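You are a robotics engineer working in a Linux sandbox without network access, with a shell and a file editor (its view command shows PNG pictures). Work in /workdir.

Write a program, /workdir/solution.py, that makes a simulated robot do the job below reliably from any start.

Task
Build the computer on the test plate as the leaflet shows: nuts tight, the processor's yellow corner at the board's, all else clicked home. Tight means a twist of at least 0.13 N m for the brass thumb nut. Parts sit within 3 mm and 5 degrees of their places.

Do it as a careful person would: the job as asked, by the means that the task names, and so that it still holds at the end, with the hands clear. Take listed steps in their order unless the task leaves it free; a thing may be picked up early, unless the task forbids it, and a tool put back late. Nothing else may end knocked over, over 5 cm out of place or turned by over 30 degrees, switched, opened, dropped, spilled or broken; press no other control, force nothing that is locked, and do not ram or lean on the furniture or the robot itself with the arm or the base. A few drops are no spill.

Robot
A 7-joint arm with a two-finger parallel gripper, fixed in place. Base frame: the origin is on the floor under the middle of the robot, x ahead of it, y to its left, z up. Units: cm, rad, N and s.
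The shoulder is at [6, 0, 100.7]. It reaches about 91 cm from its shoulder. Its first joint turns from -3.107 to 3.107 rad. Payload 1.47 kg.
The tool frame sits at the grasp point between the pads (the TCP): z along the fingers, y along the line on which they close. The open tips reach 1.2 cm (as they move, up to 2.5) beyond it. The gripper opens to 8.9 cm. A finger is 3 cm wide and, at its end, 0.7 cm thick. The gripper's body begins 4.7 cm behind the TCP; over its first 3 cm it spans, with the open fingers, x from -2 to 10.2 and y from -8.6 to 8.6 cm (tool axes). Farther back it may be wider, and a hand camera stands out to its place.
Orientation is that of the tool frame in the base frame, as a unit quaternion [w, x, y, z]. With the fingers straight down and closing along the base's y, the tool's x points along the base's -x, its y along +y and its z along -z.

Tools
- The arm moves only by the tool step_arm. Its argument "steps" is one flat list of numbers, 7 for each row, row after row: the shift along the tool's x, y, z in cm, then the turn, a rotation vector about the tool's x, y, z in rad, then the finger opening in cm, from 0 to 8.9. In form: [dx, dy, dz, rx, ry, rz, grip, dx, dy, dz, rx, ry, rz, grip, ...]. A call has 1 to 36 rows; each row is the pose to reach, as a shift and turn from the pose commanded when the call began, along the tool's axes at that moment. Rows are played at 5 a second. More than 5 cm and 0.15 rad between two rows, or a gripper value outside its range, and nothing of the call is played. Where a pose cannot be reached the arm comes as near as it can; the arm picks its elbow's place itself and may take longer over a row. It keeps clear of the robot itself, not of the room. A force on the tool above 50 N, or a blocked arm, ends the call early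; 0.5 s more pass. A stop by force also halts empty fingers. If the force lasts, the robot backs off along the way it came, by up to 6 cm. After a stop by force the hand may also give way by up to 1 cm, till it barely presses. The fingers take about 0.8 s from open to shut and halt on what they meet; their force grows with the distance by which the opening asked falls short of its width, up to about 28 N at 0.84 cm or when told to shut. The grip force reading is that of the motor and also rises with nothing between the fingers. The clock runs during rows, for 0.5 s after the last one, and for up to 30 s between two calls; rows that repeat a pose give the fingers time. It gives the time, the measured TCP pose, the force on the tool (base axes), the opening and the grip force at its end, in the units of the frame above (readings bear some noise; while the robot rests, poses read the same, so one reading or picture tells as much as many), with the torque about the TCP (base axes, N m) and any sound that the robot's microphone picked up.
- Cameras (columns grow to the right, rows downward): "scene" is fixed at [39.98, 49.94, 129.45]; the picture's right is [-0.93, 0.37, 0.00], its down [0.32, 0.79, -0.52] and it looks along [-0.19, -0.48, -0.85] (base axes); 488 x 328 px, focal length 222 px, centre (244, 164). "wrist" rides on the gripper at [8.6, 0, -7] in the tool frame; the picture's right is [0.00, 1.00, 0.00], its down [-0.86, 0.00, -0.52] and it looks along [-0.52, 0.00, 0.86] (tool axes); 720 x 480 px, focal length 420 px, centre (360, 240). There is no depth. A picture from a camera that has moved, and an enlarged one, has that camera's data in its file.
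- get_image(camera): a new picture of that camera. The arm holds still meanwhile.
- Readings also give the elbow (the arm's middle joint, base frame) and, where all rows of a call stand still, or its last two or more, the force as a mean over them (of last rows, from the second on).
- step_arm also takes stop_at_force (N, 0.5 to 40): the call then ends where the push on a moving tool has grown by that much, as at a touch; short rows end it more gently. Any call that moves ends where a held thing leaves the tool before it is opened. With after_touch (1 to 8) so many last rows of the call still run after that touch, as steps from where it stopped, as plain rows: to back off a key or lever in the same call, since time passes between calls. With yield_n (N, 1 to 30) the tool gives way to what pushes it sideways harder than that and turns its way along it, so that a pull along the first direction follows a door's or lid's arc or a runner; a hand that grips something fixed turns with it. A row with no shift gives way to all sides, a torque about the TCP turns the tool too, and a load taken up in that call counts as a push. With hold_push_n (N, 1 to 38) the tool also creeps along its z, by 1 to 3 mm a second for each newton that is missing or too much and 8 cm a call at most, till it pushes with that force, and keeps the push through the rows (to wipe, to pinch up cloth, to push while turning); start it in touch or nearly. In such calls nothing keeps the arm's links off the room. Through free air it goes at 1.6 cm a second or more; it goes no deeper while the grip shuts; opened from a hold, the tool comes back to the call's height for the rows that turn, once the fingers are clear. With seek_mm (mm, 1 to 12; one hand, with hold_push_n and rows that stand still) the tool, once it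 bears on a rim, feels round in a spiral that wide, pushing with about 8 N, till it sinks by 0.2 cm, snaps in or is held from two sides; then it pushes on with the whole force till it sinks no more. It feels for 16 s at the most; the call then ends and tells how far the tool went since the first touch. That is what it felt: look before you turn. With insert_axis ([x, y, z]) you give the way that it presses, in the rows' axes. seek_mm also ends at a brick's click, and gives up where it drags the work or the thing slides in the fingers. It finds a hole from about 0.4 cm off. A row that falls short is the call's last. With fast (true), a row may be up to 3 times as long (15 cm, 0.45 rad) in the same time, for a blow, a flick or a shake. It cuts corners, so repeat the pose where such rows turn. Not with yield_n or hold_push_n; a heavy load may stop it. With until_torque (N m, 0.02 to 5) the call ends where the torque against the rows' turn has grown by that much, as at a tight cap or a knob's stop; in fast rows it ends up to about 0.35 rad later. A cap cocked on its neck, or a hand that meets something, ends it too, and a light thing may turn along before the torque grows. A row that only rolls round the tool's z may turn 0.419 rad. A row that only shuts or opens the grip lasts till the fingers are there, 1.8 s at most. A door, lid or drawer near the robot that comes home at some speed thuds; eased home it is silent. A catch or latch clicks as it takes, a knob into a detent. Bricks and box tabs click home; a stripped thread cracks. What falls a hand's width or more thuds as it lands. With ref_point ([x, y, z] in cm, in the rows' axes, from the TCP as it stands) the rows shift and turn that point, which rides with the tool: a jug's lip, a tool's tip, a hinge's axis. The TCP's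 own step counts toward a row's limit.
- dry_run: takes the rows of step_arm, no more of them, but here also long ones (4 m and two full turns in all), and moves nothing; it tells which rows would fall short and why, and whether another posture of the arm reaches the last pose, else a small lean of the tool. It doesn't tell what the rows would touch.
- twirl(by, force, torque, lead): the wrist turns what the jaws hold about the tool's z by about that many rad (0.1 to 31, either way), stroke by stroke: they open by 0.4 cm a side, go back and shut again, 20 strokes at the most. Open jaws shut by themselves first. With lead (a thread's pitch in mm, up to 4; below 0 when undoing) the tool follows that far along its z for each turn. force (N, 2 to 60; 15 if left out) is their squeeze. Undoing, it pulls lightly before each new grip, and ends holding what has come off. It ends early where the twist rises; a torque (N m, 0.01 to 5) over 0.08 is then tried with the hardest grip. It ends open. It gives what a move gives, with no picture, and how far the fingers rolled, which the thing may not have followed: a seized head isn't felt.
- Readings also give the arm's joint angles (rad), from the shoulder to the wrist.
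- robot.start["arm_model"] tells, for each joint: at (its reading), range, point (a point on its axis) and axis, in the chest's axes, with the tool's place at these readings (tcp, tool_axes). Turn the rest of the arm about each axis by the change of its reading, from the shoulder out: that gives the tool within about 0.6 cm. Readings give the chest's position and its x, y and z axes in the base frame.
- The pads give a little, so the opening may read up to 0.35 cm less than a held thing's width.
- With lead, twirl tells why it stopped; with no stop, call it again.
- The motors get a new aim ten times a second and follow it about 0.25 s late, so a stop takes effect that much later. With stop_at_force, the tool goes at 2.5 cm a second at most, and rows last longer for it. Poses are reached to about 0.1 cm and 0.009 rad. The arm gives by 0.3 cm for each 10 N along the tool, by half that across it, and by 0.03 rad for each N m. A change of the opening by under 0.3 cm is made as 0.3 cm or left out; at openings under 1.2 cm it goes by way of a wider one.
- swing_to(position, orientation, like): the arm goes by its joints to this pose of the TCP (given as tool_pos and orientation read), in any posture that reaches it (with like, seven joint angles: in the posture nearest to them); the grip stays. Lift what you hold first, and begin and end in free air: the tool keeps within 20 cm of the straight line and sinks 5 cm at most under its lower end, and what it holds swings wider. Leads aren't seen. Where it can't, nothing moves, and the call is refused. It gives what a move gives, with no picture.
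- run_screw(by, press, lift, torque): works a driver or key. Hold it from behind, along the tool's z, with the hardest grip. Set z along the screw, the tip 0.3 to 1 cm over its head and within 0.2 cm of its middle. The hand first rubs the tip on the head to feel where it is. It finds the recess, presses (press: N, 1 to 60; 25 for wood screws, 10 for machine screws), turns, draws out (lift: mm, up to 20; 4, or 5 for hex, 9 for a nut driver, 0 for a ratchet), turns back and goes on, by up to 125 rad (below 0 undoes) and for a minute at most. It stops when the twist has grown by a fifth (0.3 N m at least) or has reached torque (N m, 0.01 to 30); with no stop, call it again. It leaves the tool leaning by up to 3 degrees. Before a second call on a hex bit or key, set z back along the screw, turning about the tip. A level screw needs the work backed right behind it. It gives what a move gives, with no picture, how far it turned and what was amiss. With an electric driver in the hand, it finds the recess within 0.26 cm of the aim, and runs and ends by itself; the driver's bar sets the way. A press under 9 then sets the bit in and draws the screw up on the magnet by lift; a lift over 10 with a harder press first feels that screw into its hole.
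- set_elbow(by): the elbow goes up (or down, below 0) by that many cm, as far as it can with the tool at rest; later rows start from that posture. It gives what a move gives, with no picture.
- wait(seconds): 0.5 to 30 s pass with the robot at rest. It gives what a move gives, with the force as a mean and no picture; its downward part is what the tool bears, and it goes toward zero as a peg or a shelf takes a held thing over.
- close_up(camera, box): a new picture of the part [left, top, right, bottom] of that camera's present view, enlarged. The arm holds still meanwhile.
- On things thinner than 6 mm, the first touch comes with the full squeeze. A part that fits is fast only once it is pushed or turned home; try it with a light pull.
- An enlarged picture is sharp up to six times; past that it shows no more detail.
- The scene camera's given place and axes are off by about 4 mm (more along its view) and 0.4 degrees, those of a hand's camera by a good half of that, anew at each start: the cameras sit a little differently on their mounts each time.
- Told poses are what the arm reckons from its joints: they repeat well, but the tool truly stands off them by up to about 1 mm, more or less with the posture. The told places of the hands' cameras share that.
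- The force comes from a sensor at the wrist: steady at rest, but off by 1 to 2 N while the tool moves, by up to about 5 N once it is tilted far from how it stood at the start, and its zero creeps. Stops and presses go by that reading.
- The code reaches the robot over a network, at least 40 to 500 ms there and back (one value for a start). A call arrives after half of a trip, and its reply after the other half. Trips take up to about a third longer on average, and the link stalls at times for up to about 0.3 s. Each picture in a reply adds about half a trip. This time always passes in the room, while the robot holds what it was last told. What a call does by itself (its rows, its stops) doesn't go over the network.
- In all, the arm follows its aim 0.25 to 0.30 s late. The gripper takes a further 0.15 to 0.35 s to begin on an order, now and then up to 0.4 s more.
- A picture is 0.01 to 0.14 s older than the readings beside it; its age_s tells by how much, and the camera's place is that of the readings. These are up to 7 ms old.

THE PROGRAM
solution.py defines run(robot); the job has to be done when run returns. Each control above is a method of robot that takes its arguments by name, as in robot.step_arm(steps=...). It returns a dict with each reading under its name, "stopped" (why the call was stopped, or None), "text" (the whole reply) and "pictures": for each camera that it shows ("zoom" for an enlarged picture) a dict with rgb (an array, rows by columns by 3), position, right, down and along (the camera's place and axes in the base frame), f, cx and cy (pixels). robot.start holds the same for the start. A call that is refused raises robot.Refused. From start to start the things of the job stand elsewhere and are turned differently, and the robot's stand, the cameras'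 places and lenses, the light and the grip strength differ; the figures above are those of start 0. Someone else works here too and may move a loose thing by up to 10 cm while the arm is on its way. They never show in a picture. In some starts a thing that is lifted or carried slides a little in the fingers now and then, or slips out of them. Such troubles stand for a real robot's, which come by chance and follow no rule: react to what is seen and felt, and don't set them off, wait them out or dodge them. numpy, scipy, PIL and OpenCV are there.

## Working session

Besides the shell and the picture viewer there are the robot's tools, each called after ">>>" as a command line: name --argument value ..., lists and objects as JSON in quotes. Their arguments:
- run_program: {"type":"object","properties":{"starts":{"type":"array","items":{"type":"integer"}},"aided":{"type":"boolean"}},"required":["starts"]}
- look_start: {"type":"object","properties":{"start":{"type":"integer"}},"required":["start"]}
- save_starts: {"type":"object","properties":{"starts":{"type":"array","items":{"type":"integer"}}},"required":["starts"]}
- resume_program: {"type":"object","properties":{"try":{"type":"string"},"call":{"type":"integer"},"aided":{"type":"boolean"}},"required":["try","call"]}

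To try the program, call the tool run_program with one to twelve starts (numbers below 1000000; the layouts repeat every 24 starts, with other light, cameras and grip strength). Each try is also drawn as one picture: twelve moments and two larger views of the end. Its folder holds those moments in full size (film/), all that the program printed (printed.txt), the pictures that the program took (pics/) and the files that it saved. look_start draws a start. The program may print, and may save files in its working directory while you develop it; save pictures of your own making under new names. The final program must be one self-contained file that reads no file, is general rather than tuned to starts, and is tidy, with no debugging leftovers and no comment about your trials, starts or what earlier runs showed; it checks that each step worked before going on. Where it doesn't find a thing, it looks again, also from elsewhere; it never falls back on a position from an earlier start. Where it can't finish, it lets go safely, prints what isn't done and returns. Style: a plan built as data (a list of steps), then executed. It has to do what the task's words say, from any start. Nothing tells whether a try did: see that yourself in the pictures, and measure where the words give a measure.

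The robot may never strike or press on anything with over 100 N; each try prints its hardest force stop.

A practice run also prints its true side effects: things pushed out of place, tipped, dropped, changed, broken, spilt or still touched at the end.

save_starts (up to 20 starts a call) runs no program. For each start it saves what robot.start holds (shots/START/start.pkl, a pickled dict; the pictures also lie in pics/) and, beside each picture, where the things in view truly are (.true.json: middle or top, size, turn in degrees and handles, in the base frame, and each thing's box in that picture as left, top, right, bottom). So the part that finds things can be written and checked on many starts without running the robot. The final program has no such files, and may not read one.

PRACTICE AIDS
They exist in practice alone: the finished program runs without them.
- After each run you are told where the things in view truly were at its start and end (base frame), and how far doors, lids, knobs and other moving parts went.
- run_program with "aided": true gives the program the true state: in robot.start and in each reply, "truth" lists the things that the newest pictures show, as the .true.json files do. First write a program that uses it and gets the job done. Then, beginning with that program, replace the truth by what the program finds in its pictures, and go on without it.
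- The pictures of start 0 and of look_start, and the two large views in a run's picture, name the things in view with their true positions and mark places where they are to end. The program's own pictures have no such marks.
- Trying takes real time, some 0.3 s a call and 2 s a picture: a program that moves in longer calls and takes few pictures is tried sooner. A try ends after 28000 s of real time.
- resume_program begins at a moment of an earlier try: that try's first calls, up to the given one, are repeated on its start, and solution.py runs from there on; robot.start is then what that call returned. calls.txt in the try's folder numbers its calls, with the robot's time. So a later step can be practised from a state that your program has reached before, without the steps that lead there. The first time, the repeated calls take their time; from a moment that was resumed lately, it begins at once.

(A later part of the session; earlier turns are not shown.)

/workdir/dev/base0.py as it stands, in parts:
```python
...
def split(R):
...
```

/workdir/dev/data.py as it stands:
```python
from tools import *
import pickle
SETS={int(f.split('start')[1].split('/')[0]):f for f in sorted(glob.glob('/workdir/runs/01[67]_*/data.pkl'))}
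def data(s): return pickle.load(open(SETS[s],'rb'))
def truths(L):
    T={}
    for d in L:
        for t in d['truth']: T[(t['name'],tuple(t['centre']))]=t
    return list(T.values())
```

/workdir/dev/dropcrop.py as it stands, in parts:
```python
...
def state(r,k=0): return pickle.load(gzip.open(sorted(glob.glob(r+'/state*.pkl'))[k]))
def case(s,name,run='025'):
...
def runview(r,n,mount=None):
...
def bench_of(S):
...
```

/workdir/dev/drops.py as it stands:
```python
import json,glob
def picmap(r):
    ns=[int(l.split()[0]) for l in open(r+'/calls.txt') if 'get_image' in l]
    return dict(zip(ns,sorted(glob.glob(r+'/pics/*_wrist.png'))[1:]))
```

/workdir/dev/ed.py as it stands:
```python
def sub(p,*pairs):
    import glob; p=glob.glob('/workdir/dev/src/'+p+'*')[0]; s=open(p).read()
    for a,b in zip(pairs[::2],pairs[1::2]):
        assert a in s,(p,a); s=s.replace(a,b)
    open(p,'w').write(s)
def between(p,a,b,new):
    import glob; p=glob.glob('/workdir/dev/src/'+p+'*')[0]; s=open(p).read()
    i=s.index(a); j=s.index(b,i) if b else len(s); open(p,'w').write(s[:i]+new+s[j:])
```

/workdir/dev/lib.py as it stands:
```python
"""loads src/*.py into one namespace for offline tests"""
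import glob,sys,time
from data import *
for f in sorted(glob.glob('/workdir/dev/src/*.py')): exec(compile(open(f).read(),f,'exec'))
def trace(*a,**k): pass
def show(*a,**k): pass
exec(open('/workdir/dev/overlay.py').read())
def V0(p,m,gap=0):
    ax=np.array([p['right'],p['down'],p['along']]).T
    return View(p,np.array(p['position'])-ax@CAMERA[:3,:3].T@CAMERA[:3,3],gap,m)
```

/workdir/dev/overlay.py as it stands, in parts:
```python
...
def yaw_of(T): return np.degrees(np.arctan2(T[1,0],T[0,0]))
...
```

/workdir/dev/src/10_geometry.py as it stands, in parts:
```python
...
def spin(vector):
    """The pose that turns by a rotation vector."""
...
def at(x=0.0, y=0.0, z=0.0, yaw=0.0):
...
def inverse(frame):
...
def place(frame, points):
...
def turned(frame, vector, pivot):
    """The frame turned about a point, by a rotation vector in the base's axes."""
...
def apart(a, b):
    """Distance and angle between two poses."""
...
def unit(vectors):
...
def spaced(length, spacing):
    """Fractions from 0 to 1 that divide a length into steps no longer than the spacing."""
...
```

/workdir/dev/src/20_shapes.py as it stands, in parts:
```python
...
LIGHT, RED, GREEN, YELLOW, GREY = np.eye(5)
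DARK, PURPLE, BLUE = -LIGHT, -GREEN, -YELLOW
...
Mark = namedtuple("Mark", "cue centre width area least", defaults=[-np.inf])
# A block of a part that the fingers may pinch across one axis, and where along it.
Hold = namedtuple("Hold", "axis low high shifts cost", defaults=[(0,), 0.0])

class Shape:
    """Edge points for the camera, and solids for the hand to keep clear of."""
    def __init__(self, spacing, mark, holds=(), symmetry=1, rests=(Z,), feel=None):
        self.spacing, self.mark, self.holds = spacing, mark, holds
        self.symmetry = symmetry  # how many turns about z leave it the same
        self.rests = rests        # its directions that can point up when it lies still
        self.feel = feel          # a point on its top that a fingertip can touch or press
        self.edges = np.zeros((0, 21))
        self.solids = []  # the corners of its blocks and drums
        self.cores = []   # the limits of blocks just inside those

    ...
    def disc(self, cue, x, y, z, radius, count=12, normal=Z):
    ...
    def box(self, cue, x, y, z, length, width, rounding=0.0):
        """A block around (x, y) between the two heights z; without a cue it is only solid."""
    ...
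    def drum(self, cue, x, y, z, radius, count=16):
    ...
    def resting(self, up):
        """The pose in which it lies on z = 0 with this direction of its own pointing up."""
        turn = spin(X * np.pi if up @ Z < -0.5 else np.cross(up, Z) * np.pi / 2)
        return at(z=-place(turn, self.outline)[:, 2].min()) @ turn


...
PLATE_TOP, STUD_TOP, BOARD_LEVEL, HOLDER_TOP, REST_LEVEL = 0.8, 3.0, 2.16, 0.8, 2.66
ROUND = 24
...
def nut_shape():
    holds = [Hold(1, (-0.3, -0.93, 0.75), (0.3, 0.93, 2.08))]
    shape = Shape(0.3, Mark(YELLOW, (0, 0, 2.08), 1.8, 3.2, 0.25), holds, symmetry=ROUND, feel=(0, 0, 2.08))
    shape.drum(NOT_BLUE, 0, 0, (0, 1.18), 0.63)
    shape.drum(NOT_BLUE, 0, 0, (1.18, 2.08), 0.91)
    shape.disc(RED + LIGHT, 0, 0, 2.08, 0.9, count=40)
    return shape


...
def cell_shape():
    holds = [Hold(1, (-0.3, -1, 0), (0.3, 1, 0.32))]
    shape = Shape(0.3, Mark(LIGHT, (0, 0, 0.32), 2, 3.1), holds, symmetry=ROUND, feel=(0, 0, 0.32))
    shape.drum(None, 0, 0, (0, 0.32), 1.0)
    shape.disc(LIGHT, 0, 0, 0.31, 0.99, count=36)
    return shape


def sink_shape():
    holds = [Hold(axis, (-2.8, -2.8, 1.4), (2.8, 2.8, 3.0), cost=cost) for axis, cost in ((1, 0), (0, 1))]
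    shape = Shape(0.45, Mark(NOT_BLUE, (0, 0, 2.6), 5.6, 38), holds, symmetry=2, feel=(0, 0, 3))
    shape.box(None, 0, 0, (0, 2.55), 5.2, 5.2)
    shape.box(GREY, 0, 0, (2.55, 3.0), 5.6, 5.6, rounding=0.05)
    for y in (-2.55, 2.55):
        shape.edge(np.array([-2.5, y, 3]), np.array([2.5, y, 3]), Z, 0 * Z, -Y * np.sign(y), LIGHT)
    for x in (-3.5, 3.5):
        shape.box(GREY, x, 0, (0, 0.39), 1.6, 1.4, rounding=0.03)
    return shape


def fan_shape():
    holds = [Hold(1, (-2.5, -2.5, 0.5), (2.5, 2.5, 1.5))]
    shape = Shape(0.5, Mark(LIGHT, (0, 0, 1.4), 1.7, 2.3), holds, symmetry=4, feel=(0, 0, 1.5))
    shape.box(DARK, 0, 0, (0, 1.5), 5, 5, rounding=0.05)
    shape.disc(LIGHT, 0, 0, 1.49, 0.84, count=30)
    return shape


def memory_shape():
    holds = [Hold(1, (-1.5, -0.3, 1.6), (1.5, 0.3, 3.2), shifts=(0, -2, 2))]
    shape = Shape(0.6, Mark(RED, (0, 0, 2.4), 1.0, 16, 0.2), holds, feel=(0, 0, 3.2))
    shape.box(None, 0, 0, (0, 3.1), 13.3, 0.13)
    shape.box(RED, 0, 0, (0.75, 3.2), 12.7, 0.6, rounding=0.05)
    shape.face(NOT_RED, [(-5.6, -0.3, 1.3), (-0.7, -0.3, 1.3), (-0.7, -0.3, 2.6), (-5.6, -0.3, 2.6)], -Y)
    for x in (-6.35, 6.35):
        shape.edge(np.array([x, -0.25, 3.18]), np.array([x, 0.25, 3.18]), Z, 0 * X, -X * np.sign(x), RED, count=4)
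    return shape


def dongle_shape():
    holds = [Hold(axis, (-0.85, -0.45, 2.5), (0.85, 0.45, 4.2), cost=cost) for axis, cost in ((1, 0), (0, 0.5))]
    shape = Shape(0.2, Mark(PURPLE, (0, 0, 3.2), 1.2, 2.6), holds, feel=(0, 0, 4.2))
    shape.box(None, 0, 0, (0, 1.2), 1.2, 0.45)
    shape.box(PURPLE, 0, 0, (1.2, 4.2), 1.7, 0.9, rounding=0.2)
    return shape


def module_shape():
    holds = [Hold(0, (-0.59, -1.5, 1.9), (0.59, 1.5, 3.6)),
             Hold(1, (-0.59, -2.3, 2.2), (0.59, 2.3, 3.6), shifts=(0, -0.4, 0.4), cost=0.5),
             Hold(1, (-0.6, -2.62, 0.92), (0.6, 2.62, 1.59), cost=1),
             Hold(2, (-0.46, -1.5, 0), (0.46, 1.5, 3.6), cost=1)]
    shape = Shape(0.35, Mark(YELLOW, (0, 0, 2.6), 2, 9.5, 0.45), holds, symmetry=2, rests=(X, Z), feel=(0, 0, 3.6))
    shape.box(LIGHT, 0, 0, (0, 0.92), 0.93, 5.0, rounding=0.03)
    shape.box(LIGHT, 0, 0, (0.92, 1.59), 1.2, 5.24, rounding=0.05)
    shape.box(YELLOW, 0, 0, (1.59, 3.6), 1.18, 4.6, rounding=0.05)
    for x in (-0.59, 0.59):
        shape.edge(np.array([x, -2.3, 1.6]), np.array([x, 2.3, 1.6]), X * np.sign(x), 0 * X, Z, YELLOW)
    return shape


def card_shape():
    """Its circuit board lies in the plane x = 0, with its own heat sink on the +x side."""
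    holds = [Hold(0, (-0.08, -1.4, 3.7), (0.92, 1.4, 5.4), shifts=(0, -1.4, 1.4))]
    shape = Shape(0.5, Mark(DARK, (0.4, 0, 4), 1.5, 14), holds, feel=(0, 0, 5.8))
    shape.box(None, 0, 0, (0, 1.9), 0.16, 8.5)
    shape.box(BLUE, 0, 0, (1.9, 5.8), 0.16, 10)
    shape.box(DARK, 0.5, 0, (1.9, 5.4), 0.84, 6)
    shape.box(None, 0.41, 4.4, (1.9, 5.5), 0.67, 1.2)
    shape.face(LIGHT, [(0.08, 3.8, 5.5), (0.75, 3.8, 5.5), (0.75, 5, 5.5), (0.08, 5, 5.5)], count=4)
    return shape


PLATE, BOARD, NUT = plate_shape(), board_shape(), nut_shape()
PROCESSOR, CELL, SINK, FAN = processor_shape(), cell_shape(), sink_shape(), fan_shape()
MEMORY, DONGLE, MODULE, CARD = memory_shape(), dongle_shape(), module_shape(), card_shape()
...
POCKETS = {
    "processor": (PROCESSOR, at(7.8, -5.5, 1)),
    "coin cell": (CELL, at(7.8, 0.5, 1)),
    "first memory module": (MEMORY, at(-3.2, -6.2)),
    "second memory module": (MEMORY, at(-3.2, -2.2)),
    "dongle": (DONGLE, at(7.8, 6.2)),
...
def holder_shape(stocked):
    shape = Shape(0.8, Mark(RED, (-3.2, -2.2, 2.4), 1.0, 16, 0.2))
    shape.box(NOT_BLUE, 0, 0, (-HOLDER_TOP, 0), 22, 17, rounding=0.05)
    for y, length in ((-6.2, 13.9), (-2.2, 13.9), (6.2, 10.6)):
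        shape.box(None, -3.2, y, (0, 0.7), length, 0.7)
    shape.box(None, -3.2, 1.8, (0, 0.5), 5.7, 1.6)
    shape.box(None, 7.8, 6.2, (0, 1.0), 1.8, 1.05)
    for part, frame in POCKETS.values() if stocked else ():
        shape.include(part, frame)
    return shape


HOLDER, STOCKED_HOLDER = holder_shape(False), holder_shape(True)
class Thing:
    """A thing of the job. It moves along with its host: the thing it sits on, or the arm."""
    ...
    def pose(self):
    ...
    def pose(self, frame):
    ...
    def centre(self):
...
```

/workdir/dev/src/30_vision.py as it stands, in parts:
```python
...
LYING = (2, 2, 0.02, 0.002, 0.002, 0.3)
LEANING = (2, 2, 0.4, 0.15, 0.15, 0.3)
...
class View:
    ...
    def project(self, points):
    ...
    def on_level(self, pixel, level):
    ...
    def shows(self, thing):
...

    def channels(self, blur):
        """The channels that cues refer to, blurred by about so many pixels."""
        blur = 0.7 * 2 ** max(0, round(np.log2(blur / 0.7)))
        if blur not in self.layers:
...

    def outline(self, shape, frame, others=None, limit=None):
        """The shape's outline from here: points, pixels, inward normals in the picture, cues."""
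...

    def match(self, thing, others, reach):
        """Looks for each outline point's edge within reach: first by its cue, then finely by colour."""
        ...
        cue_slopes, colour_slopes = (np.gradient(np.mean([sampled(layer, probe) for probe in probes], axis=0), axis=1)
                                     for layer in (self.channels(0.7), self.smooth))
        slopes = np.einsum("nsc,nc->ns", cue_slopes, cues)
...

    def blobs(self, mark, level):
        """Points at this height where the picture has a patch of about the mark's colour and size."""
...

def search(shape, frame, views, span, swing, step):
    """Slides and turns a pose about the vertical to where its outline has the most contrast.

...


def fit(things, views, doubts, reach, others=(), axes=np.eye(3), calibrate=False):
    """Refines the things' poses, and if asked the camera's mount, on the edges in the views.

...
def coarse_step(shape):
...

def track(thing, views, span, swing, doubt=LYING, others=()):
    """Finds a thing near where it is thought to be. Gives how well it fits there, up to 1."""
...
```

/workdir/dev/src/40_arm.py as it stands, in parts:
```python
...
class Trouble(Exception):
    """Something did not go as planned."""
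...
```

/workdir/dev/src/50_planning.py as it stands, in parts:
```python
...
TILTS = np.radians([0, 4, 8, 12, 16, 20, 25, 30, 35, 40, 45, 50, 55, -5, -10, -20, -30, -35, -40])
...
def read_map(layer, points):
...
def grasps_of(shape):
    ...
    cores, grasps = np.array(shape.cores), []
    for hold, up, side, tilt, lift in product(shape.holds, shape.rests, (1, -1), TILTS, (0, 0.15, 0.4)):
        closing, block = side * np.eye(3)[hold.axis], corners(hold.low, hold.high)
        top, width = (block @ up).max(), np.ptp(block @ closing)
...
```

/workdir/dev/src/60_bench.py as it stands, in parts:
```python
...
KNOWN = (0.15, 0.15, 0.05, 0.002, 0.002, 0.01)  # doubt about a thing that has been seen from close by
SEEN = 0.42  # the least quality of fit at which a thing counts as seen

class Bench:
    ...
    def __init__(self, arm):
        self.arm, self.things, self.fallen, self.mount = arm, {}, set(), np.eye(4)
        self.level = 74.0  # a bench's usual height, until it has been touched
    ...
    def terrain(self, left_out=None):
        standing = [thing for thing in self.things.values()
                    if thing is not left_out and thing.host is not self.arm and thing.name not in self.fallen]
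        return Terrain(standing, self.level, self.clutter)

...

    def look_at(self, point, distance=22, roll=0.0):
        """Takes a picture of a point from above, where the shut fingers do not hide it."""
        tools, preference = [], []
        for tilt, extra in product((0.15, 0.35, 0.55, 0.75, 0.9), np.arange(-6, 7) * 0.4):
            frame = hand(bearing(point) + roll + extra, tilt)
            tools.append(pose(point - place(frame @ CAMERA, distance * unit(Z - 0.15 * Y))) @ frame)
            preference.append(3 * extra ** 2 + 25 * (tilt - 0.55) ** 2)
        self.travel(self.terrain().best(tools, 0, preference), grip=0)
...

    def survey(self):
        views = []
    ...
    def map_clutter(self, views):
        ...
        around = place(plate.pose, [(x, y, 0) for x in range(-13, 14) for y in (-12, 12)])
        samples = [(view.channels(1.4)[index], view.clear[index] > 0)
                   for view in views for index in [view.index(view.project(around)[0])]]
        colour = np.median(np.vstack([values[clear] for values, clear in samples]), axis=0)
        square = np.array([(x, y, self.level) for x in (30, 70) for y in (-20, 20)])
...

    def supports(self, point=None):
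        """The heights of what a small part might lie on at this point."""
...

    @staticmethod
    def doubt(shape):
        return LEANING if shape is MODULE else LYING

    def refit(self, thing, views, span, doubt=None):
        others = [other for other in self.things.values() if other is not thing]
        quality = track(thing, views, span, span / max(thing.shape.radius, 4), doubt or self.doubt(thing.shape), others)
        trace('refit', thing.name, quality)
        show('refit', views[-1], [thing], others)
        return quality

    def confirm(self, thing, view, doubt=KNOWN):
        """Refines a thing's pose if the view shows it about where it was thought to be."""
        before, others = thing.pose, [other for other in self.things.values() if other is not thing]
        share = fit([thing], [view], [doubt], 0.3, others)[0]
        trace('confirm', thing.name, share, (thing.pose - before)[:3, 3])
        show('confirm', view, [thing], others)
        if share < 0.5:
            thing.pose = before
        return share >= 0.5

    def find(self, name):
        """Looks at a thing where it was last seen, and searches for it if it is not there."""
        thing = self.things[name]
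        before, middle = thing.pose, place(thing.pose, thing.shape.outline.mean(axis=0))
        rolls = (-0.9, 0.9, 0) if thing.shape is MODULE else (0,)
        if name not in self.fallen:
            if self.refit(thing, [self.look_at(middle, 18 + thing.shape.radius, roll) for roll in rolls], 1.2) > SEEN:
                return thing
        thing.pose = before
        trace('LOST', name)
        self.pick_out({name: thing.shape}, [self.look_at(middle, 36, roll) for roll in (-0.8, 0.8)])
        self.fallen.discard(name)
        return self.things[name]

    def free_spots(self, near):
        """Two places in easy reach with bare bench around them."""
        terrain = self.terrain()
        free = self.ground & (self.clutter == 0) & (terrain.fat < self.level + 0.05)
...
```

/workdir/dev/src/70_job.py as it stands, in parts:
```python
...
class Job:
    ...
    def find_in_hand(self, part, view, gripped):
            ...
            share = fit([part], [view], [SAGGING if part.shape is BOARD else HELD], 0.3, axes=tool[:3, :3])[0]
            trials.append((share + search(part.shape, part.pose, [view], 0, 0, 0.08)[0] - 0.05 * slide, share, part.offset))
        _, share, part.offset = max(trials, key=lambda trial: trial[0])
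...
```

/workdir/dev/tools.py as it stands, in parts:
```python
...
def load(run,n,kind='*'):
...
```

View /workdir/view/a.png

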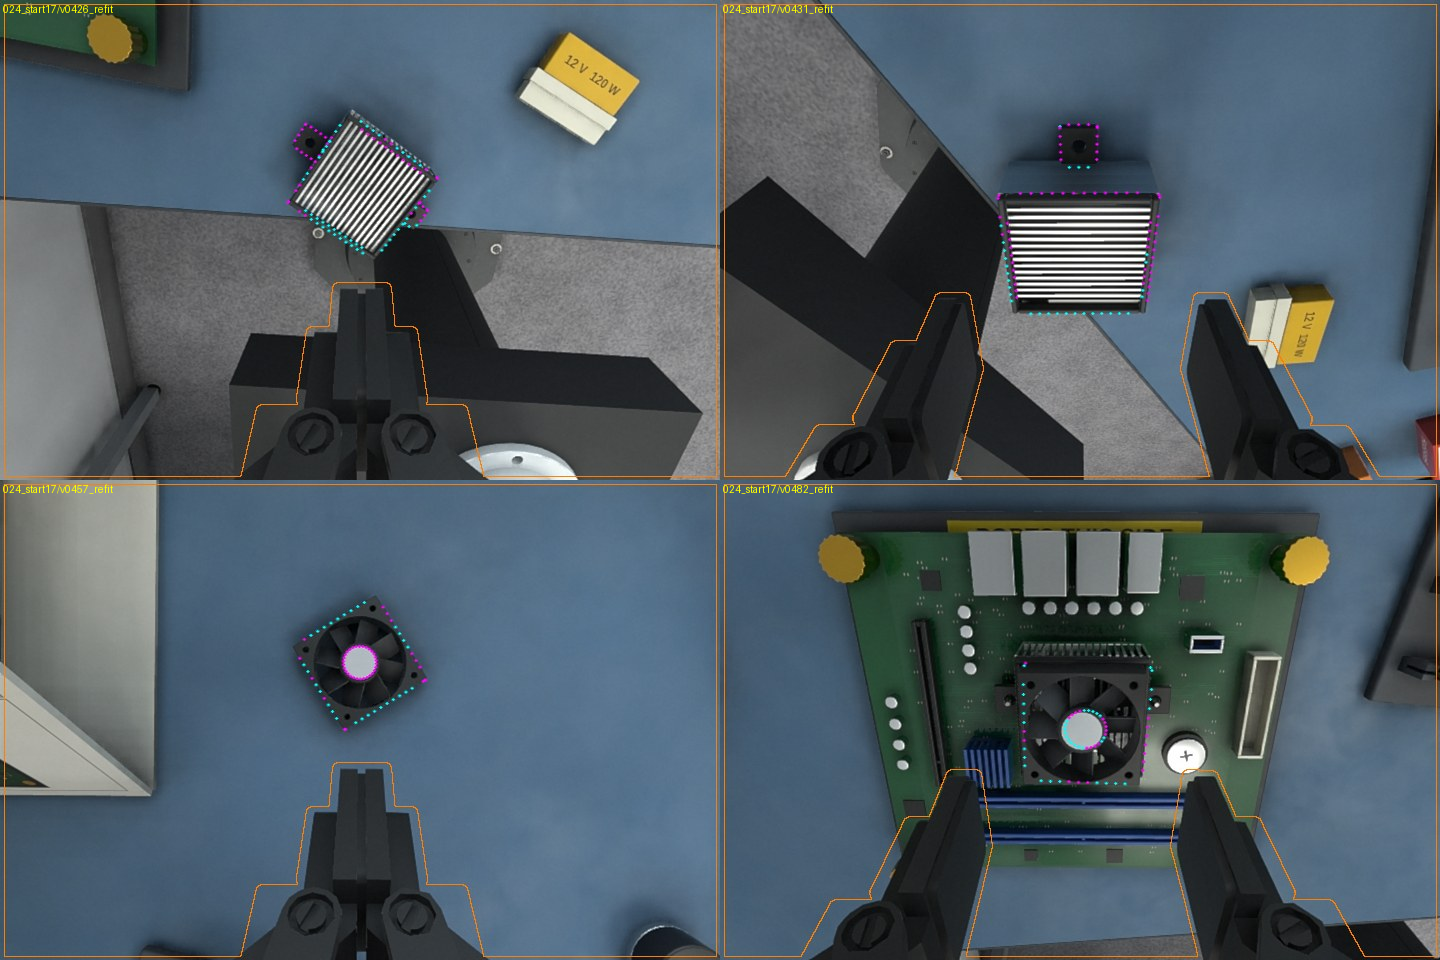

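```bash
cd /workdir/dev; cp -r src src_ctx5; cat > t_refit.py <<'E'
from dropcrop import *
import re
def cases(names):
    for r in sorted(glob.glob('/workdir/runs/02[3-5]_*')):
        if not glob.glob(r+'/state*'): continue
        for l in open(r+'/log.txt'):
            m=re.match(r'\[(\d+) \d+\]\s+see refit (.*?) \((.*?),(.*?),(.*?)\|(.*?) t(.*?)\)( true-est=\[(.*?)\] yaw=(.*?) )?',l)
            if m and any(n in m[2] for n in names) and float(m[7])<2 and m[9]:
                yield r,int(m[1]),m[2],at(*[float(m[k]) for k in (3,4,5)],np.radians(float(m[6]))),np.array(m[9].split(),float),float(m[10])
if __name__=='__main__':
  for name,shape in dict(sink=SINK,fan=FAN,card=CARD,memory=MEMORY,dongle=DONGLE,nut=NUT).items():
    if name not in sys.argv[1:]: continue
    Q=[];E=[]
    for r,n,nm,T,d,yaw in cases([name]):
        v=runview(r,n); b=bench_of(state(r)); t=Thing(nm,shape,at(.2,-.2)@T)
        q=track(t,[v],.6,.1,LYING,[b.things['parts holder']]); Q.append(q); e=(t.pose-T)[:3,3]-d
        E.append([np.hypot(*e[:2]),(yaw_of(t.pose)-yaw+45)%90-45])
    E=np.array(E); print(name,len(Q),'Q',np.sort(Q).round(2)[:12],'med %.2f'%np.median(Q),'xy',np.percentile(E[:,0],[50,90,100]).round(2),'yaw',np.percentile(abs(E[:,1]),[50,90,100]).round(1))
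E
python3 t_refit.py sink fan card dongle memory
python3 - <<'E'
from ed import *
sub('20',"shape.box(GREY, 0, 0, (2.55, 3.0)","shape.box(GREY + DARK / 2, 0, 0, (2.55, 3.0)","shape.box(GREY, x, 0, (0, 0.39)","shape.box(GREY + DARK / 2, x, 0, (0, 0.39)",
"shape.box(DARK, 0, 0, (0, 1.5), 5, 5","shape.box(GREY + DARK / 2, 0, 0, (0, 1.5), 5, 5",
"""    shape.box(None, 0, 0, (0, 1.9), 0.16, 8.5)
    shape.box(BLUE, 0, 0, (1.9, 5.8), 0.16, 10)
""","""    shape.box(None, 0, 0, (0, 0.65), 0.16, 8.3)
    shape.box(BLUE, 0, 0, (0.65, 5.8), 0.16, 10)
""",
"shape.box(None, 0, 0, (0, 1.2), 1.2, 0.45)","shape.box(GREY + LIGHT, 0, 0, (0, 1.2), 1.2, 0.45)")
between('20',"    for y, length in ((-6.2, 13.9)","    for part, frame in POCKETS","""    for y, post in ((-6.2, 6.77), (-2.2, 6.77), (6.2, 5.16)):
        shape.box(None, -3.2, y, (0, 0.62), 2 * post, 0.7)
        for x in (-post, post):
            shape.box(None, x - 3.2, y, (0, 1.75), 0.65, 0.75)
    shape.box(None, -3.2, 1.8, (0, 0.5), 5.6, 1.55)
    shape.box(None, 7.8, 6.2, (0, 0.7), 1.8, 1.05)
    shape.box(None, 7.8, -5.5, (0, 1), 2.4, 2.4)
    shape.drum(None, 7.8, 0.5, (0, 1), 0.6)
""")
E
python3 t_refit.py sink fan card dongle memory
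```

```text
numpy/_core/fromnumeric.py:3860: RuntimeWarning: Mean of empty slice.
  return _methods._mean(a, axis=axis, dtype=dtype,
numpy/_core/_methods.py:144: RuntimeWarning: invalid value encountered in scalar divide
  ret = ret.dtype.type(ret / rcount)
Traceback (most recent call last):
  File "/workdir/dev/t_refit.py", line 18, in <module>
    E=np.array(E); print(name,len(Q),'Q',np.sort(Q).round(2)[:12],'med %.2f'%np.median(Q),'xy',np.percentile(E[:,0],[50,90,100]).round(2),'yaw',np.percentile(abs(E[:,1]),[50,90,100]).round(1))
                                                                                                             ~^^^^^
IndexError: too many indices for array: array is 1-dimensional, but 2 were indexed
numpy/_core/fromnumeric.py:3860: RuntimeWarning: Mean of empty slice.
  return _methods._mean(a, axis=axis, dtype=dtype,
numpy/_core/_methods.py:144: RuntimeWarning: invalid value encountered in scalar divide
  ret = ret.dtype.type(ret / rcount)
Traceback (most recent call last):
  File "/workdir/dev/t_refit.py", line 18, in <module>
    E=np.array(E); print(name,len(Q),'Q',np.sort(Q).round(2)[:12],'med %.2f'%np.median(Q),'xy',np.percentile(E[:,0],[50,90,100]).round(2),'yaw',np.percentile(abs(E[:,1]),[50,90,100]).round(1))
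                                                                                                             ~^^^^^
IndexError: too many indices for array: array is 1-dimensional, but 2 were indexed
```

```bash
cd /workdir/dev; grep "see refit" ../runs/024_start2/log.txt | sed -n '20,24p;40,44p'; grep -c "true-est" ../runs/02[3-5]*/log.txt
```

```text
[439 1030]    see refit processor (57.34,-0.90,75.86|-97.5 t0.0)  true-est=[-0.04  0.   -0.07] yaw=-98.0 tilt=0
[449 1046]    see refit processor (57.37,-0.91,75.84|-97.6 t0.0)  true-est=[-0.07  0.01 -0.06] yaw=-98.0 tilt=0
[469 1078]    see refit processor (57.16,33.42,76.65|89.7 t0.3)  true-est=[ 0.04 -0.02 -0.16] yaw=90.0 tilt=0
[473 1083]    see refit coin cell (63.30,-1.72,75.86|-97.7 t0.0)  true-est=[ 0.    0.02 -0.02] yaw=-98.0 tilt=0
[483 1098]    see refit coin cell (63.33,-1.72,75.84|112.1 t0.0)  true-est=[-0.13  0.02 -0.  ] yaw=-98.0 tilt=0
[656 1422]    see refit dongle (54.39,39.15,76.70|88.9 t0.3)  true-est=[ 0.01 -0.14 -0.1 ] yaw=90.0 tilt=1
[669 1442]    see refit power module (65.69,-7.35,74.93|-91.5 t88.1)  true-est=[-0.02  0.    0.01] yaw=-98.0 tilt=89
[672 1449]    see refit power module (65.69,-7.33,74.94|-91.3 t88.1)  true-est=[-0.03 -0.01  0.  ] yaw=-98.0 tilt=89
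[697 1495]    see refit power module (46.14,-4.01,74.08|0.1 t0.5)  true-est=[-0.02  0.   -0.08] yaw=0.0 tilt=0
[702 1506]    see refit power module (46.17,-4.05,74.08|180.0 t0.6)  true-est=[-0.06  0.04 -0.08] yaw=0.0 tilt=0
../runs/023_start2/log.txt:40
../runs/023_start7/log.txt:28
../runs/024_start1/log.txt:52
../runs/024_start17/log.txt:127
../runs/024_start18/log.txt:0
../runs/024_start2/log.txt:127
../runs/024_start23/log.txt:138
../runs/024_start3/log.txt:48
../runs/024_start7/log.txt:127
../runs/024_start8/log.txt:49
../runs/025_start11/log.txt:56
../runs/025_start12/log.txt:54
../runs/025_start18/log.txt:56
../runs/025_start4/log.txt:56
../runs/025_start9/log.txt:56
```

```bash
cd /workdir/dev; sed -i 's/\\)( true-est=/\\)(  true-est=/' t_refit.py; sed -i "s#glob.glob('/workdir/dev/src/\*.py')#glob.glob('/workdir/dev/'+__import__('os').environ.get('SRC','src')+'/*.py')#" lib.py; SRC=src_ctx5 python3 t_refit.py sink fan card dongle memory & python3 t_refit.py sink fan card dongle memory > /tmp/o; wait; echo; cat /tmp/o
```

```text
sink 22 Q [0.42 0.56 0.56 0.59 0.61 0.62 0.63 0.63 0.63 0.64 0.67 0.7 ] med 0.68 xy [0.07 0.1  0.13] yaw [0.2 0.5 0.8]
fan 22 Q [0.45 0.51 0.52 0.53 0.58 0.6  0.63 0.68 0.68 0.68 0.69 0.69] med 0.69 xy [0.09 0.13 0.16] yaw [ 0.4 10.4 11.9]
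card 22 Q [0.59 0.62 0.7  0.71 0.72 0.74 0.74 0.74 0.74 0.76 0.77 0.77] med 0.77 xy [0.07 0.14 0.57] yaw [0.2 0.4 0.5]
memory 44 Q [0.72 0.75 0.76 0.76 0.76 0.76 0.76 0.77 0.77 0.79 0.79 0.8 ] med 0.95 xy [0.07 0.12 0.17] yaw [0.2 0.7 0.8]
dongle 22 Q [0.85 0.89 0.91 0.92 0.93 0.94 0.95 0.96 0.97 0.97 0.98 0.99] med 0.99 xy [0.08 0.14 0.19] yaw [0.7 3.1 6.9]

sink 22 Q [0.47 0.52 0.62 0.62 0.64 0.65 0.66 0.7  0.71 0.71 0.72 0.73] med 0.73 xy [0.07 0.12 0.18] yaw [0.2 0.7 2.1]
fan 22 Q [0.53 0.56 0.62 0.65 0.77 0.83 0.86 0.87 0.88 0.89 0.9  0.9 ] med 0.90 xy [0.09 0.13 0.16] yaw [0.4 3.3 8.8]
card 22 Q [0.6  0.66 0.71 0.72 0.73 0.74 0.74 0.75 0.76 0.76 0.76 0.77] med 0.77 xy [0.07 0.14 0.43] yaw [0.2 0.4 0.5]
memory 44 Q [0.72 0.75 0.76 0.76 0.76 0.76 0.76 0.77 0.77 0.79 0.8  0.8 ] med 0.96 xy [0.07 0.12 0.17] yaw [0.2 0.7 0.8]
dongle 22 Q [0.57 0.61 0.64 0.65 0.66 0.69 0.69 0.71 0.73 0.74 0.75 0.75] med 0.75 xy [0.09 0.14 0.17] yaw [ 0.6  2.9 10. ]
```

```bash
cd /workdir/dev; python3 - <<'E'
from ed import *
# ---------- shapes
sub('20','''# A block of a part that the fingers may pinch across one axis, and where along it.
Hold = namedtuple("Hold", "axis low high shifts cost", defaults=[(0,), 0.0])''',
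'''# A block of a part that the fingers may pinch across one axis, where along it, and from which sides.
Hold = namedtuple("Hold", "axis low high shifts cost sides", defaults=[(0,), 0.0, (Z,)])''',
"# its directions that can point up when it lies still","# its directions that can point up when it lies still, the usual one first",
"        turn = spin(X * np.pi if up @ Z < -0.5 else np.cross(up, Z) * np.pi / 2)\n",
"        turn = spin(unit(np.cross(up, Z) + 1e-6 * X) * np.arccos(up @ Z))\n",
"""    holds = [Hold(1, (-0.3, -0.93, 0.75), (0.3, 0.93, 2.08))]
    shape = Shape(0.3, Mark(YELLOW, (0, 0, 2.08), 1.8, 3.2, 0.25), holds, symmetry=ROUND, feel=(0, 0, 2.08))
""","""    holds = [Hold(1, (-0.3, -0.93, 0.75), (0.3, 0.93, 2.08)),
             Hold(1, (-0.83, -0.93, 1.18), (0.83, 0.93, 2.08), shifts=(0, -0.55, 0.55), sides=(X,)),
             Hold(1, (-0.3, -0.93, 1.18), (0.3, 0.93, 2.0), sides=(-Z,))]
    shape = Shape(0.3, Mark(YELLOW, (0, 0, 1.6), 1.8, 3.2, 0.25), holds, symmetry=ROUND, rests=(Z, X, -Z))
""",
"""    holds = [Hold(1, (-0.3, -1, 0), (0.3, 1, 0.32))]
    shape = Shape(0.3, Mark(LIGHT, (0, 0, 0.32), 2, 3.1), holds, symmetry=ROUND, feel=(0, 0, 0.32))
    shape.drum(None, 0, 0, (0, 0.32), 1.0)
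    shape.disc(LIGHT, 0, 0, 0.31, 0.99, count=36)
""","""    holds = [Hold(1, (-0.3, -1, 0), (0.3, 1, 0.32), sides=(Z, -Z))]
    shape = Shape(0.3, Mark(LIGHT, (0, 0, 0.16), 2, 3.1), holds, symmetry=ROUND, feel=(0, 0, 0.32))
    shape.drum(None, 0, 0, (0, 0.32), 1.0)
    shape.disc(LIGHT, 0, 0, 0.31, 0.99, count=36)
    shape.disc(LIGHT, 0, 0, 0.01, 0.99, count=36, normal=-Z)
""",
"""    shape = Shape(0.6, Mark(RED, (0, 0, 2.4), 1.0, 16, 0.2), holds, feel=(0, 0, 3.2))
""","""    shape = Shape(0.6, Mark(RED, (0, 0, 2.4), 1.0, 16, 0.2), holds, rests=(Z, Y, -Y), feel=(0, 0, 3.2))
""",
"""    holds = [Hold(axis, (-0.85, -0.45, 2.5), (0.85, 0.45, 4.2), cost=cost) for axis, cost in ((1, 0), (0, 0.5))]
    shape = Shape(0.2, Mark(PURPLE, (0, 0, 3.2), 1.2, 2.6), holds, feel=(0, 0, 4.2))
    shape.box(GREY + LIGHT, 0, 0, (0, 1.2), 1.2, 0.45)
    shape.box(PURPLE, 0, 0, (1.2, 4.2), 1.7, 0.9, rounding=0.2)
""","""    holds = [Hold(axis, (-0.85, -0.45, 2.5), (0.85, 0.45, 4.2), cost=cost, sides=(Z, X, Y))
             for axis, cost in ((1, 0), (0, 0.5))]
    shape = Shape(0.2, Mark(PURPLE, (0, 0, 2.9), 1.4, 3.2), holds, rests=(Z, X, Y), feel=(0, 0, 4.2))
    shape.box(PURPLE, 0, 0, (1.2, 4.2), 1.7, 0.9, rounding=0.2)
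    shape.spacing = 0.6
    shape.box(GREY + LIGHT, 0, 0, (0, 1.2), 1.2, 0.45)
""",
"""             Hold(1, (-0.59, -2.3, 2.2), (0.59, 2.3, 3.6), shifts=(0, -0.4, 0.4), cost=0.5),
             Hold(1, (-0.6, -2.62, 0.92), (0.6, 2.62, 1.59), cost=1),
             Hold(2, (-0.46, -1.5, 0), (0.46, 1.5, 3.6), cost=1)]
    shape = Shape(0.35, Mark(YELLOW, (0, 0, 2.6), 2, 9.5, 0.45), holds, symmetry=2, rests=(X, Z), feel=(0, 0, 3.6))
""","""             Hold(1, (-0.59, -2.3, 2.2), (0.59, 2.3, 3.6), shifts=(0, -0.4, 0.4), cost=0.5, sides=(X, Z)),
             Hold(1, (-0.6, -2.62, 0.92), (0.6, 2.62, 1.59), cost=1, sides=(X, Z, -Z)),
             Hold(2, (-0.46, -1.5, 0), (0.46, 1.5, 3.6), cost=1, sides=(X,))]
    shape = Shape(0.35, Mark(YELLOW, (0, 0, 2.6), 2, 9.5, 0.45), holds, symmetry=2, rests=(X, Z, -Z), feel=(0, 0, 3.6))
""",
"    shape = Shape(0.5, Mark(DARK, (0.4, 0, 4), 1.5, 14), holds, feel=(0, 0, 5.8))\n",
"    shape = Shape(0.5, Mark(BLUE, (0, 0, 3.3), 5, 40), holds, rests=(Z, X, -X), feel=(0, 0, 5.8))\n")
# ---------- vision
between('30',"    def channels(self, blur):","    def outline(self",'''    def channels(self, blur=0.7):
        """The channels that cues refer to, blurred by so many pixels; much blurred ones at half the size."""
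        if blur not in self.layers:
            stride = 1 + (blur > 2)
            red, green, blue = cv2.split(cv2.GaussianBlur(self.rgb.astype(np.float32), (0, 0), blur)[::stride, ::stride])
            total = red + green + blue + 30
            hues = [2 * (red - green) / total, 2 * (2 * green - red - blue) / total,
                    1.5 * (red + green - 2 * blue) / total]
            self.layers[blur] = np.float16(cv2.merge([0.45 * np.log(total), *hues, -np.hypot(hues[1], hues[2])]))
        return self.layers[blur]

    def values(self, pixels, blur):
        """The channels at these pixels, blurred by about so much, and whether the pixels are in the clear."""
        layer = self.channels(0.7 * 2 ** max(0, round(np.log2(blur / 0.7))))
        (rows, columns), stride = self.index(pixels), round(len(self.clear) / len(layer))
        return np.float32(layer[rows // stride, columns // stride]), self.clear[rows, columns]

''')
sub('30',"self.channels(0.7)","self.channels()")
between('30',"def search(shape, frame, views, span","def fit(things",'''def contrast(shape, frame, views, step, shifts=np.zeros((1, 3))):
    """How much contrast an outline has, from -1 to 1, with the pose moved by each of the shifts."""
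    pivot = place(frame, shape.mark.centre)
    total, count, most = 0, 0, 1
    for view in views:
        _, pixels, normals, cues = view.outline(shape, frame, limit=160)
        middle, depth = view.project(pivot)
        probe = max(1.5, 0.8 * step * view.f / depth)
        moved = pixels + (view.project(pivot + shifts)[0] - middle)[:, None]
        (inner, inner_seen), (outer, outer_seen) = (view.values(moved + side * probe * normals, probe / 2.5)
                                                    for side in (1, -1))
        seen = inner_seen & outer_seen
        total = total + (np.clip(np.einsum("snc,nc->sn", inner - outer, cues) / 0.25, -1, 1) * seen).sum(axis=1)
        count, most = count + seen.sum(axis=1), max(most, len(pixels))
    return total / np.maximum(count, 0.6 * most)


def search(shape, frame, views, step, turns, shifts):
    """Of all these turns and shifts of a pose, the one whose outline has the most contrast: (score, pose)."""
    frames = [turned(frame, turn, place(frame, shape.mark.centre)) for turn in turns]
    scores = np.array([contrast(shape, trial, views, step, shifts) for trial in frames])
    turn, shift = np.unravel_index(scores.argmax(), scores.shape)
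    return scores.max(), pose(shifts[shift]) @ frames[turn]


def sweep(shape, frame, views, span, swing, step):
    """Searches by sliding a pose on its level and turning it about the vertical."""
    line = np.arange(-round(span / step), round(span / step) + 1) * step
    if shape.symmetry > 1 and abs(frame[2, 2]) > 0.9:
        swing = 0 if shape.symmetry == ROUND else min(swing, np.pi / shape.symmetry)
    yaws = swing * (2 * spaced(2 * swing * shape.radius, step) - 1)
    return search(shape, frame, views, step, np.outer(yaws, Z), np.array(list(product(line, line, [0]))))


def tumble(shape, frame, views):
    """Searches by tipping a pose about each of its axes in turn while moving it every way."""
    halves, counts = np.ptp(shape.outline, axis=0) / 2, np.arange(-2, 3)
    levers = np.sqrt((halves ** 2).sum() - halves ** 2)
    for step, axis in product(coarse_step(shape) * np.array([1, 1, 0.7, 0.4]), np.argsort(levers)):
        turns = np.outer(counts * step / levers[axis], frame[:3, axis])
        frame = search(shape, frame, views, step, turns, step * np.array(list(product(counts, repeat=3))))[1]
    return frame


''')
between('30',"def track(thing",None,'''def refine(thing, views, doubt, others):
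    """Fits a thing that is nearly in place. Gives how well it fits, up to 1."""
    step = coarse_step(thing.shape)
    share = fit([thing], views, [doubt], max(step / 2, 0.2), others)[0]
    return (share + contrast(thing.shape, thing.pose, views, step / 2.5)[0]) / 2


def track(thing, views, span, swing, doubt=LYING, others=()):
    """Finds a thing near where it is thought to be. Gives how well it fits there."""
    step = coarse_step(thing.shape)
    frame = sweep(thing.shape, thing.pose, views, span, swing, step)[1]
    thing.pose = sweep(thing.shape, frame, views, step, 1.5 * step / thing.shape.radius, step / 2.5)[1]
    return refine(thing, views, doubt, others)


def detect(shape, up, views, level, levels, others, doubt):
    """All places where the views may show this shape with this side up, as (quality, thing).

    levels(point) are the heights of what a thing there might lie on; level is a typical one."""
    step, rest, guesses = coarse_step(shape), shape.resting(up), []
    mark = place(rest, shape.mark.centre)
    for view in views:
        for blob in view.blobs(shape.mark, level + mark[2]):
            for height in levels(blob):
                point = view.on_level(view.project(blob)[0], height + mark[2])
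                guesses.append(sweep(shape, pose(point - mark) @ rest, [view], 4 * step, np.pi, step))
    found = []
    for score, frame in best_first(guesses):
        if score < 0.2 or len(found) == 16:
            break
        if not any(np.less(apart(frame, twin.pose), (0.6, 0.4)).all() for _, twin in found):
            thing = Thing("", shape, frame)
            found.append((track(thing, [view for view in views if view.shows(thing)], 2 * step, 0.1, doubt, others), thing))
    return found


def best_first(hits):
    return sorted(hits, key=lambda hit: -hit[0])


def distinct(hits):
    """The best hit of each place."""
    kept = []
    for quality, thing in best_first(hits):
        if all(np.linalg.norm(thing.centre - other.centre) > thing.shape.mark.width for _, other in kept):
            kept.append((quality, thing))
    return kept


def shows_plus(cell, views):
    """Whether the upper face of the coin cell has the thin dark cross in its middle."""
    depths = []
    for view in views:
        middle, depth = view.project(place(cell.pose, (0, 0, 0.32 * (cell.pose[2, 2] > 0))))
        lightness, size = np.float32(view.channels()[..., 0]), 2 * round(0.13 * view.f / depth) + 1
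        grooves = cv2.morphologyEx(lightness, cv2.MORPH_BLACKHAT, np.ones((size, size), np.uint8))
        depths.append(cv2.getRectSubPix(grooves, (2 * size, 2 * size), middle.tolist()).mean())
    trace('plus', np.array(depths) * 100)
    return np.median(depths) > 0.015
''')
# ---------- planning
sub('50',"    for hold, up, side, tilt, lift in product(shape.holds, shape.rests, (1, -1), TILTS, (0, 0.15, 0.4)):\n",
"    approaches = [(hold, up) for hold in shape.holds for up in hold.sides]\n    for (hold, up), side, tilt, lift in product(approaches, (1, -1), TILTS, (0, 0.15, 0.4)):\n")
sub('70',"search(part.shape, part.pose, [view], 0, 0, 0.08)[0]","contrast(part.shape, part.pose, [view], 0.08)[0]")
# ---------- bench
sub('60',"SEEN = 0.42  # the least quality of fit at which a thing counts as seen","SEEN, SURE = 0.42, 0.6  # the quality of fit at which a thing counts as seen, and as surely seen",
"self.arm, self.things, self.fallen, self.mount = arm, {}, set(), np.eye(4)","self.arm, self.things, self.mount = arm, {}, np.eye(4)\n        self.fallen = {}  # for each thing that has been lost track of, poses in which it may be",
"    def look_at(self, point, distance=22, roll=0.0):\n        \"\"\"Takes a picture of a point from above, where the shut fingers do not hide it.\"\"\"",
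"    def look_at(self, point, distance=22, roll=0.0, slant=0.0):\n        \"\"\"Takes a picture of a point from above or at a slant, where the shut fingers do not hide it.\"\"\"",
"product((0.15, 0.35, 0.55, 0.75, 0.9),","product((0, 0.15, 0.35, 0.55, 0.75, 0.9),",
"25 * (tilt - 0.55) ** 2)","25 * (tilt + slant - 0.55) ** 2)",
"    def survey(self):",'''    def look_round(self, point, distance):
        return [self.look_at(point, distance, roll, slant) for roll, slant in ((-1.3, 0.5), (0, -0.1), (1.3, 0.5))]

    def survey(self):''',
"""        samples = [(view.channels(1.4)[index], view.clear[index] > 0)
                   for view in views for index in [view.index(view.project(around)[0])]]
        colour = np.median(np.vstack([values[clear] for values, clear in samples]), axis=0)""",
"""        samples = [view.values(view.project(around)[0], 1.4) for view in views]
        colour = np.median(np.vstack([values[clear > 0] for values, clear in samples]), axis=0)""")
between('60',"    def supports(self","    @staticmethod\n    def doubt",'''    def supports(self, point):
        """The heights of what a small part might lie on at this point."""
        heights = [self.level] if read_map(self.ground, point) else []
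        for name in ("parts holder", "test plate", "motherboard"):
            slab = self.things[name].shape.solids[0]
            inside = (slab.max(axis=0) - abs(place(inverse(self.things[name].pose), point)))[:2].min()
            if inside > -2:
                heights = (heights if inside < 3 else []) + [place(self.things[name].pose, slab)[:, 2].max()]
        return heights

    def pick_out(self, wanted, views):
        """Finds the wanted things in the views, or in further ones, which it gives."""
        further = []
        for shape in dict.fromkeys(wanted.values()):
            names = [name for name in wanted if wanted[name] is shape]
            for attempt in range(3):
                hits = self.candidates(shape, shape.rests if attempt else shape.rests[:1], views + further)
                for quality, thing in distinct(hits)[:len(names) + 2]:
                    if names and quality < SURE:
                        further.append(self.look_at(thing.centre, 22 + shape.radius, 0.5 * attempt))
                        quality = self.refit(thing, further[-1:], 1)
                    trace('candidate', names[:1], quality, thing.pose)
                    if names and quality > (SEEN + SURE) / 2:
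                        thing.name = names.pop(0)
                        self.things[thing.name] = thing
                if not names:
                    break
                further += self.survey()
            else:
                raise Trouble(f"the {names[0]} was not found")
        return further

    def others(self, thing=None):
        return [other for other in self.things.values() if other is not thing and other.name not in self.fallen]

    def candidates(self, shape, rests, views, supports=None):
        """Where the views may show this shape, apart from the things already known."""
        known = self.others()
        height = {PLATE: 0, STOCKED_HOLDER: 0, BOARD: REST_LEVEL - 0.16}.get(shape)
        levels = (supports or self.supports) if height is None else lambda _: [self.level + height]
        return [(quality, thing) for up in rests
                for quality, thing in detect(shape, up, views, self.level + (height or 0), levels, known, self.doubt(shape))
                if quality > SEEN - 0.2
                and all(other.shape is not shape or np.linalg.norm(other.centre - thing.centre) > 1.5 for other in known)]

    def hypotheses(self, shape, views, hints, middle, reach):
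        """Poses around a point that a lost thing may have: near the hints, or lying any way up on anything."""
        terrain = self.terrain()

        def supports(point):
            heights = self.supports(point)
            top = max(read_map(terrain.fine, point), read_map(terrain.clutter, point))
            heights += [top] * (top < self.level + 3.2 and all(abs(top - height) > 0.3 for height in heights))
            return heights if np.linalg.norm((point - middle)[:2]) < reach else []

        hinted = [Thing("", shape, frame) for frame in hints]
        hits = [(track(thing, views, 1.2, 0.3, LYING, self.others()), thing) for thing in hinted]
        hits += self.candidates(shape, shape.rests, views, supports)
        return [hit for hit in best_first(hits) if hit[1].centre[2] > read_map(terrain.fine, hit[1].centre) - 0.7]

    def scrutinise(self, shape, views, hints, middle):
        """The pose, level or leaning, that fits close views of a lost thing best: (quality, thing)."""
        hits = self.hypotheses(shape, views, hints, middle, shape.radius + 1)[:5]
        for _, level in hits[:]:
            leaning = Thing("", shape, tumble(shape, level.pose, views))
            hits.append((refine(leaning, views, LEANING, self.others()) - 0.04, leaning))
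        trace('scrutinised', [(round(float(q), 2), brief(t.pose)) for q, t in hits])
        return best_first(hits)[:1]

    def search_for(self, thing):
        """Finds a thing that has fallen or been moved: around where it was, then all over the bench."""
        shape, hints, found = thing.shape, self.fallen[thing.name], []
        middle = np.r_[thing.centre[:2], read_map(self.terrain().fine, thing.centre) + 0.5]
        for distance in (24, 42, None, None):
            views = self.look_round(middle, distance + shape.radius) if distance else self.survey()
            for _, guess in distinct(self.hypotheses(shape, views, hints, middle, distance or np.inf))[:2]:
                views = self.look_round(guess.centre, 18 + shape.radius)
                for quality, best in self.scrutinise(shape, views, [guess.pose], guess.centre):
                    if shape is CELL and shows_plus(best, views) != (best.pose[2, 2] > 0):
                        best.pose = turned(best.pose, best.pose[:3, 0] * np.pi, best.centre)
                    stayed = any(apart(best.pose, frame)[0] < 1 for frame in hints)
                    found = best_first(found + [(quality + 0.1 * stayed, best)])
                    show('found', views[1], [best], self.others())
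                if found and found[0][0] > SURE:
                    return found[0][1].pose
        if not found or found[0][0] < (SEEN + SURE) / 2:
            raise Trouble(f"the {thing.name} was not found")
        return found[0][1].pose

''')
between('60',"    def refit(self, thing","    def free_spots",'''    def refit(self, thing, views, span, doubt=None):
        swing = np.pi if thing.shape is PROCESSOR else span / max(thing.shape.radius, 4)
        quality = track(thing, views, span, swing, doubt or self.doubt(thing.shape), self.others(thing))
        trace('refit', thing.name, quality)
        show('refit', views[-1], [thing], self.others(thing))
        return quality

    def confirm(self, thing, view):
        """Refines a thing's pose if the view shows it about where it was thought to be."""
        before = thing.pose
        share = fit([thing], [view], [KNOWN], 0.3, self.others(thing))[0]
        trace('confirm', thing.name, share, (thing.pose - before)[:3, 3])
        show('confirm', view, [thing], self.others(thing))
        if share < 0.5:
            thing.pose = before
        return share >= 0.5

    def find(self, name):
        """Looks at a thing where it was last seen, and searches for it if it is not there."""
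        thing = self.things[name]
        if name not in self.fallen:
            before, middle = thing.pose, place(thing.pose, thing.shape.outline.mean(axis=0))
            distance = 18 + thing.shape.radius
            views = self.look_round(middle, distance + 2) if thing.shape is MODULE else [self.look_at(middle, distance)]
            if self.refit(thing, views, 1.2) > SURE:
                return thing
            thing.pose, self.fallen[name] = before, [before]
        trace('LOST', name)
        thing.pose = self.search_for(thing)
        del self.fallen[name]
        show('FOUND', self.view(), [thing], self.others(thing))
        return thing

''')
sub('60',"""        standing = [thing for thing in self.things.values()
                    if thing is not left_out and thing.host is not self.arm and thing.name not in self.fallen]
""","""        standing = [thing for thing in self.others(left_out) if thing.host is not self.arm]
""")
E
cat > t_lost.py <<'E'
from dropcrop import *
def brief(T): return f'({T[0,3]:.1f},{T[1,3]:.1f},{T[2,3]:.1f}|{yaw_of(T):.0f} t{np.degrees(np.arccos(np.clip(T[2,2],-1,1))):.0f})'
PL=[]
def trace(*a):
    if a[0]=='plus': PL.append(a[1].round(1))
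import lib; lib.trace=trace
ims=[]
for run,ss in (('025',(4,9,11,12,18)),('026',(0,10,3))):
  for s in ss:
    r=f'/workdir/runs/{run}_start{s}'
    for rec in json.load(open(r+'/drops.json')):
        name=rec['name']
        if not any(k in name for k in sys.argv[1:]): continue
        V,t,S=case(s,name,run); b=bench_of(S); th=b.things[name]; b.fallen[name]=[th.pose]
        for n in b.things:
            if n not in('parts holder','test plate','motherboard',name) and n in [x['name'] for x in json.load(open(r+'/drops.json'))] and not ('nut' in n or 'memory' in n and 'memory' in name): b.fallen[n]=[]
        t0=time.time(); c=np.array(t['centre'])
        H=b.scrutinise(th.shape,V,[th.pose],c)
        if not H: print(run,s,name,'NONE'); continue
        q,g=H[0]; PL.clear()
        if th.shape is CELL: shows_plus(g,V)
        e=place(g.pose,(g.shape.outline.min(0)+g.shape.outline.max(0))/2)-c
        print(run,s,name[:12].ljust(12),'q %.2f'%q,'err',e.round(2),'tilt %.0f/%d'%(np.degrees(np.arccos(np.clip(g.pose[2,2],-1,1))),t['tilt']),'yaw %.0f/%.0f'%(yaw_of(g.pose),t['yaw']),'%.0fs'%(time.time()-t0),PL or '',flush=True)
E
python3 t_lost.py nut cell processor dongle > /tmp/o1 2>&1 & python3 t_lost.py memory card power sink fan > /tmp/o2 2>&1; wait; sort -k3,4 /tmp/o1 /tmp/o2
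```

```text
                          ~~~~~~^^^^^^^^^^^^^^^^^^^^^^^^^^^^^^^^^^^^^^^^^^^^^^^^^^^^^^^^^^^^^^^^^^^^^^^^^^^^^^^^
                          ~~~~~~^^^^^^^^^^^^^^^^^^^^^^^^^^^^^^^^^^^^^^^^^^^^^^^^^^^^^^^^^^^^^^^^^^^^^^^^^^^^^^^^
                  ~~~~~~^^^^^^
                  ~~~~~~^^^^^^
               ~~~~~~^~~~~~~~~~~~~~~~~~~~~~~~~~~~~~~~~~~~~~~~~~~~~~~~~~~~~~~~~~~~~~~~~~~~~~~~~~~~~~~~~
               ~~~~~~^~~~~~~~~~~~~~~~~~~~~~~~~~~~~~~~~~~~~~~~~~~~~~~~~~~~~~~~~~~~~~~~~~~~~~~~~~~~~~~~~
            ~~~~~~~~~~~~~~~^^^^^^^^^^^^^^^^^^^^^^^^^^^^^^^^^^^^^
            ~~~~~~~~~~~~~~~^^^^^^^^^^^^^^^^^^^^^^^^^^^^^^^^^^^^^
           ~~~~~~~~~~~~~~~^^^^^^^^^^^^^^^^^^^^^^^^^^^^^^^^^^^^^^^^^^^^^^^
           ~~~~~~~~~~~~~~~^^^^^^^^^^^^^^^^^^^^^^^^^^^^^^^^^^^^^^^^^^^^^^^
    H=b.scrutinise(th.shape,V,[th.pose],c)
    H=b.scrutinise(th.shape,V,[th.pose],c)
    heights += [top] * (top < self.level + 3.2 and all(abs(top - height) > 0.3 for height in heights))
    heights += [top] * (top < self.level + 3.2 and all(abs(top - height) > 0.3 for height in heights))
    for height in levels(blob):
    for height in levels(blob):
  File "/workdir/dev/t_lost.py", line 18, in <module>
  File "/workdir/dev/t_lost.py", line 18, in <module>
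  File "/workdir/dev/src/60_bench.py", line 189, in candidates
  File "/workdir/dev/src/60_bench.py", line 189, in candidates
  File "/workdir/dev/src/60_bench.py", line 200, in supports
  File "/workdir/dev/src/60_bench.py", line 200, in supports
  File "/workdir/dev/src/60_bench.py", line 205, in hypotheses
  File "/workdir/dev/src/60_bench.py", line 205, in hypotheses
  File "/workdir/dev/src/60_bench.py", line 210, in scrutinise
  File "/workdir/dev/src/60_bench.py", line 210, in scrutinise
  File "/workdir/dev/src/30_vision.py", line 291, in detect
  File "/workdir/dev/src/30_vision.py", line 291, in detect
TypeError: can't multiply sequence by non-int of type 'numpy.bool'
TypeError: can't multiply sequence by non-int of type 'numpy.bool'
Traceback (most recent call last):
Traceback (most recent call last):
```

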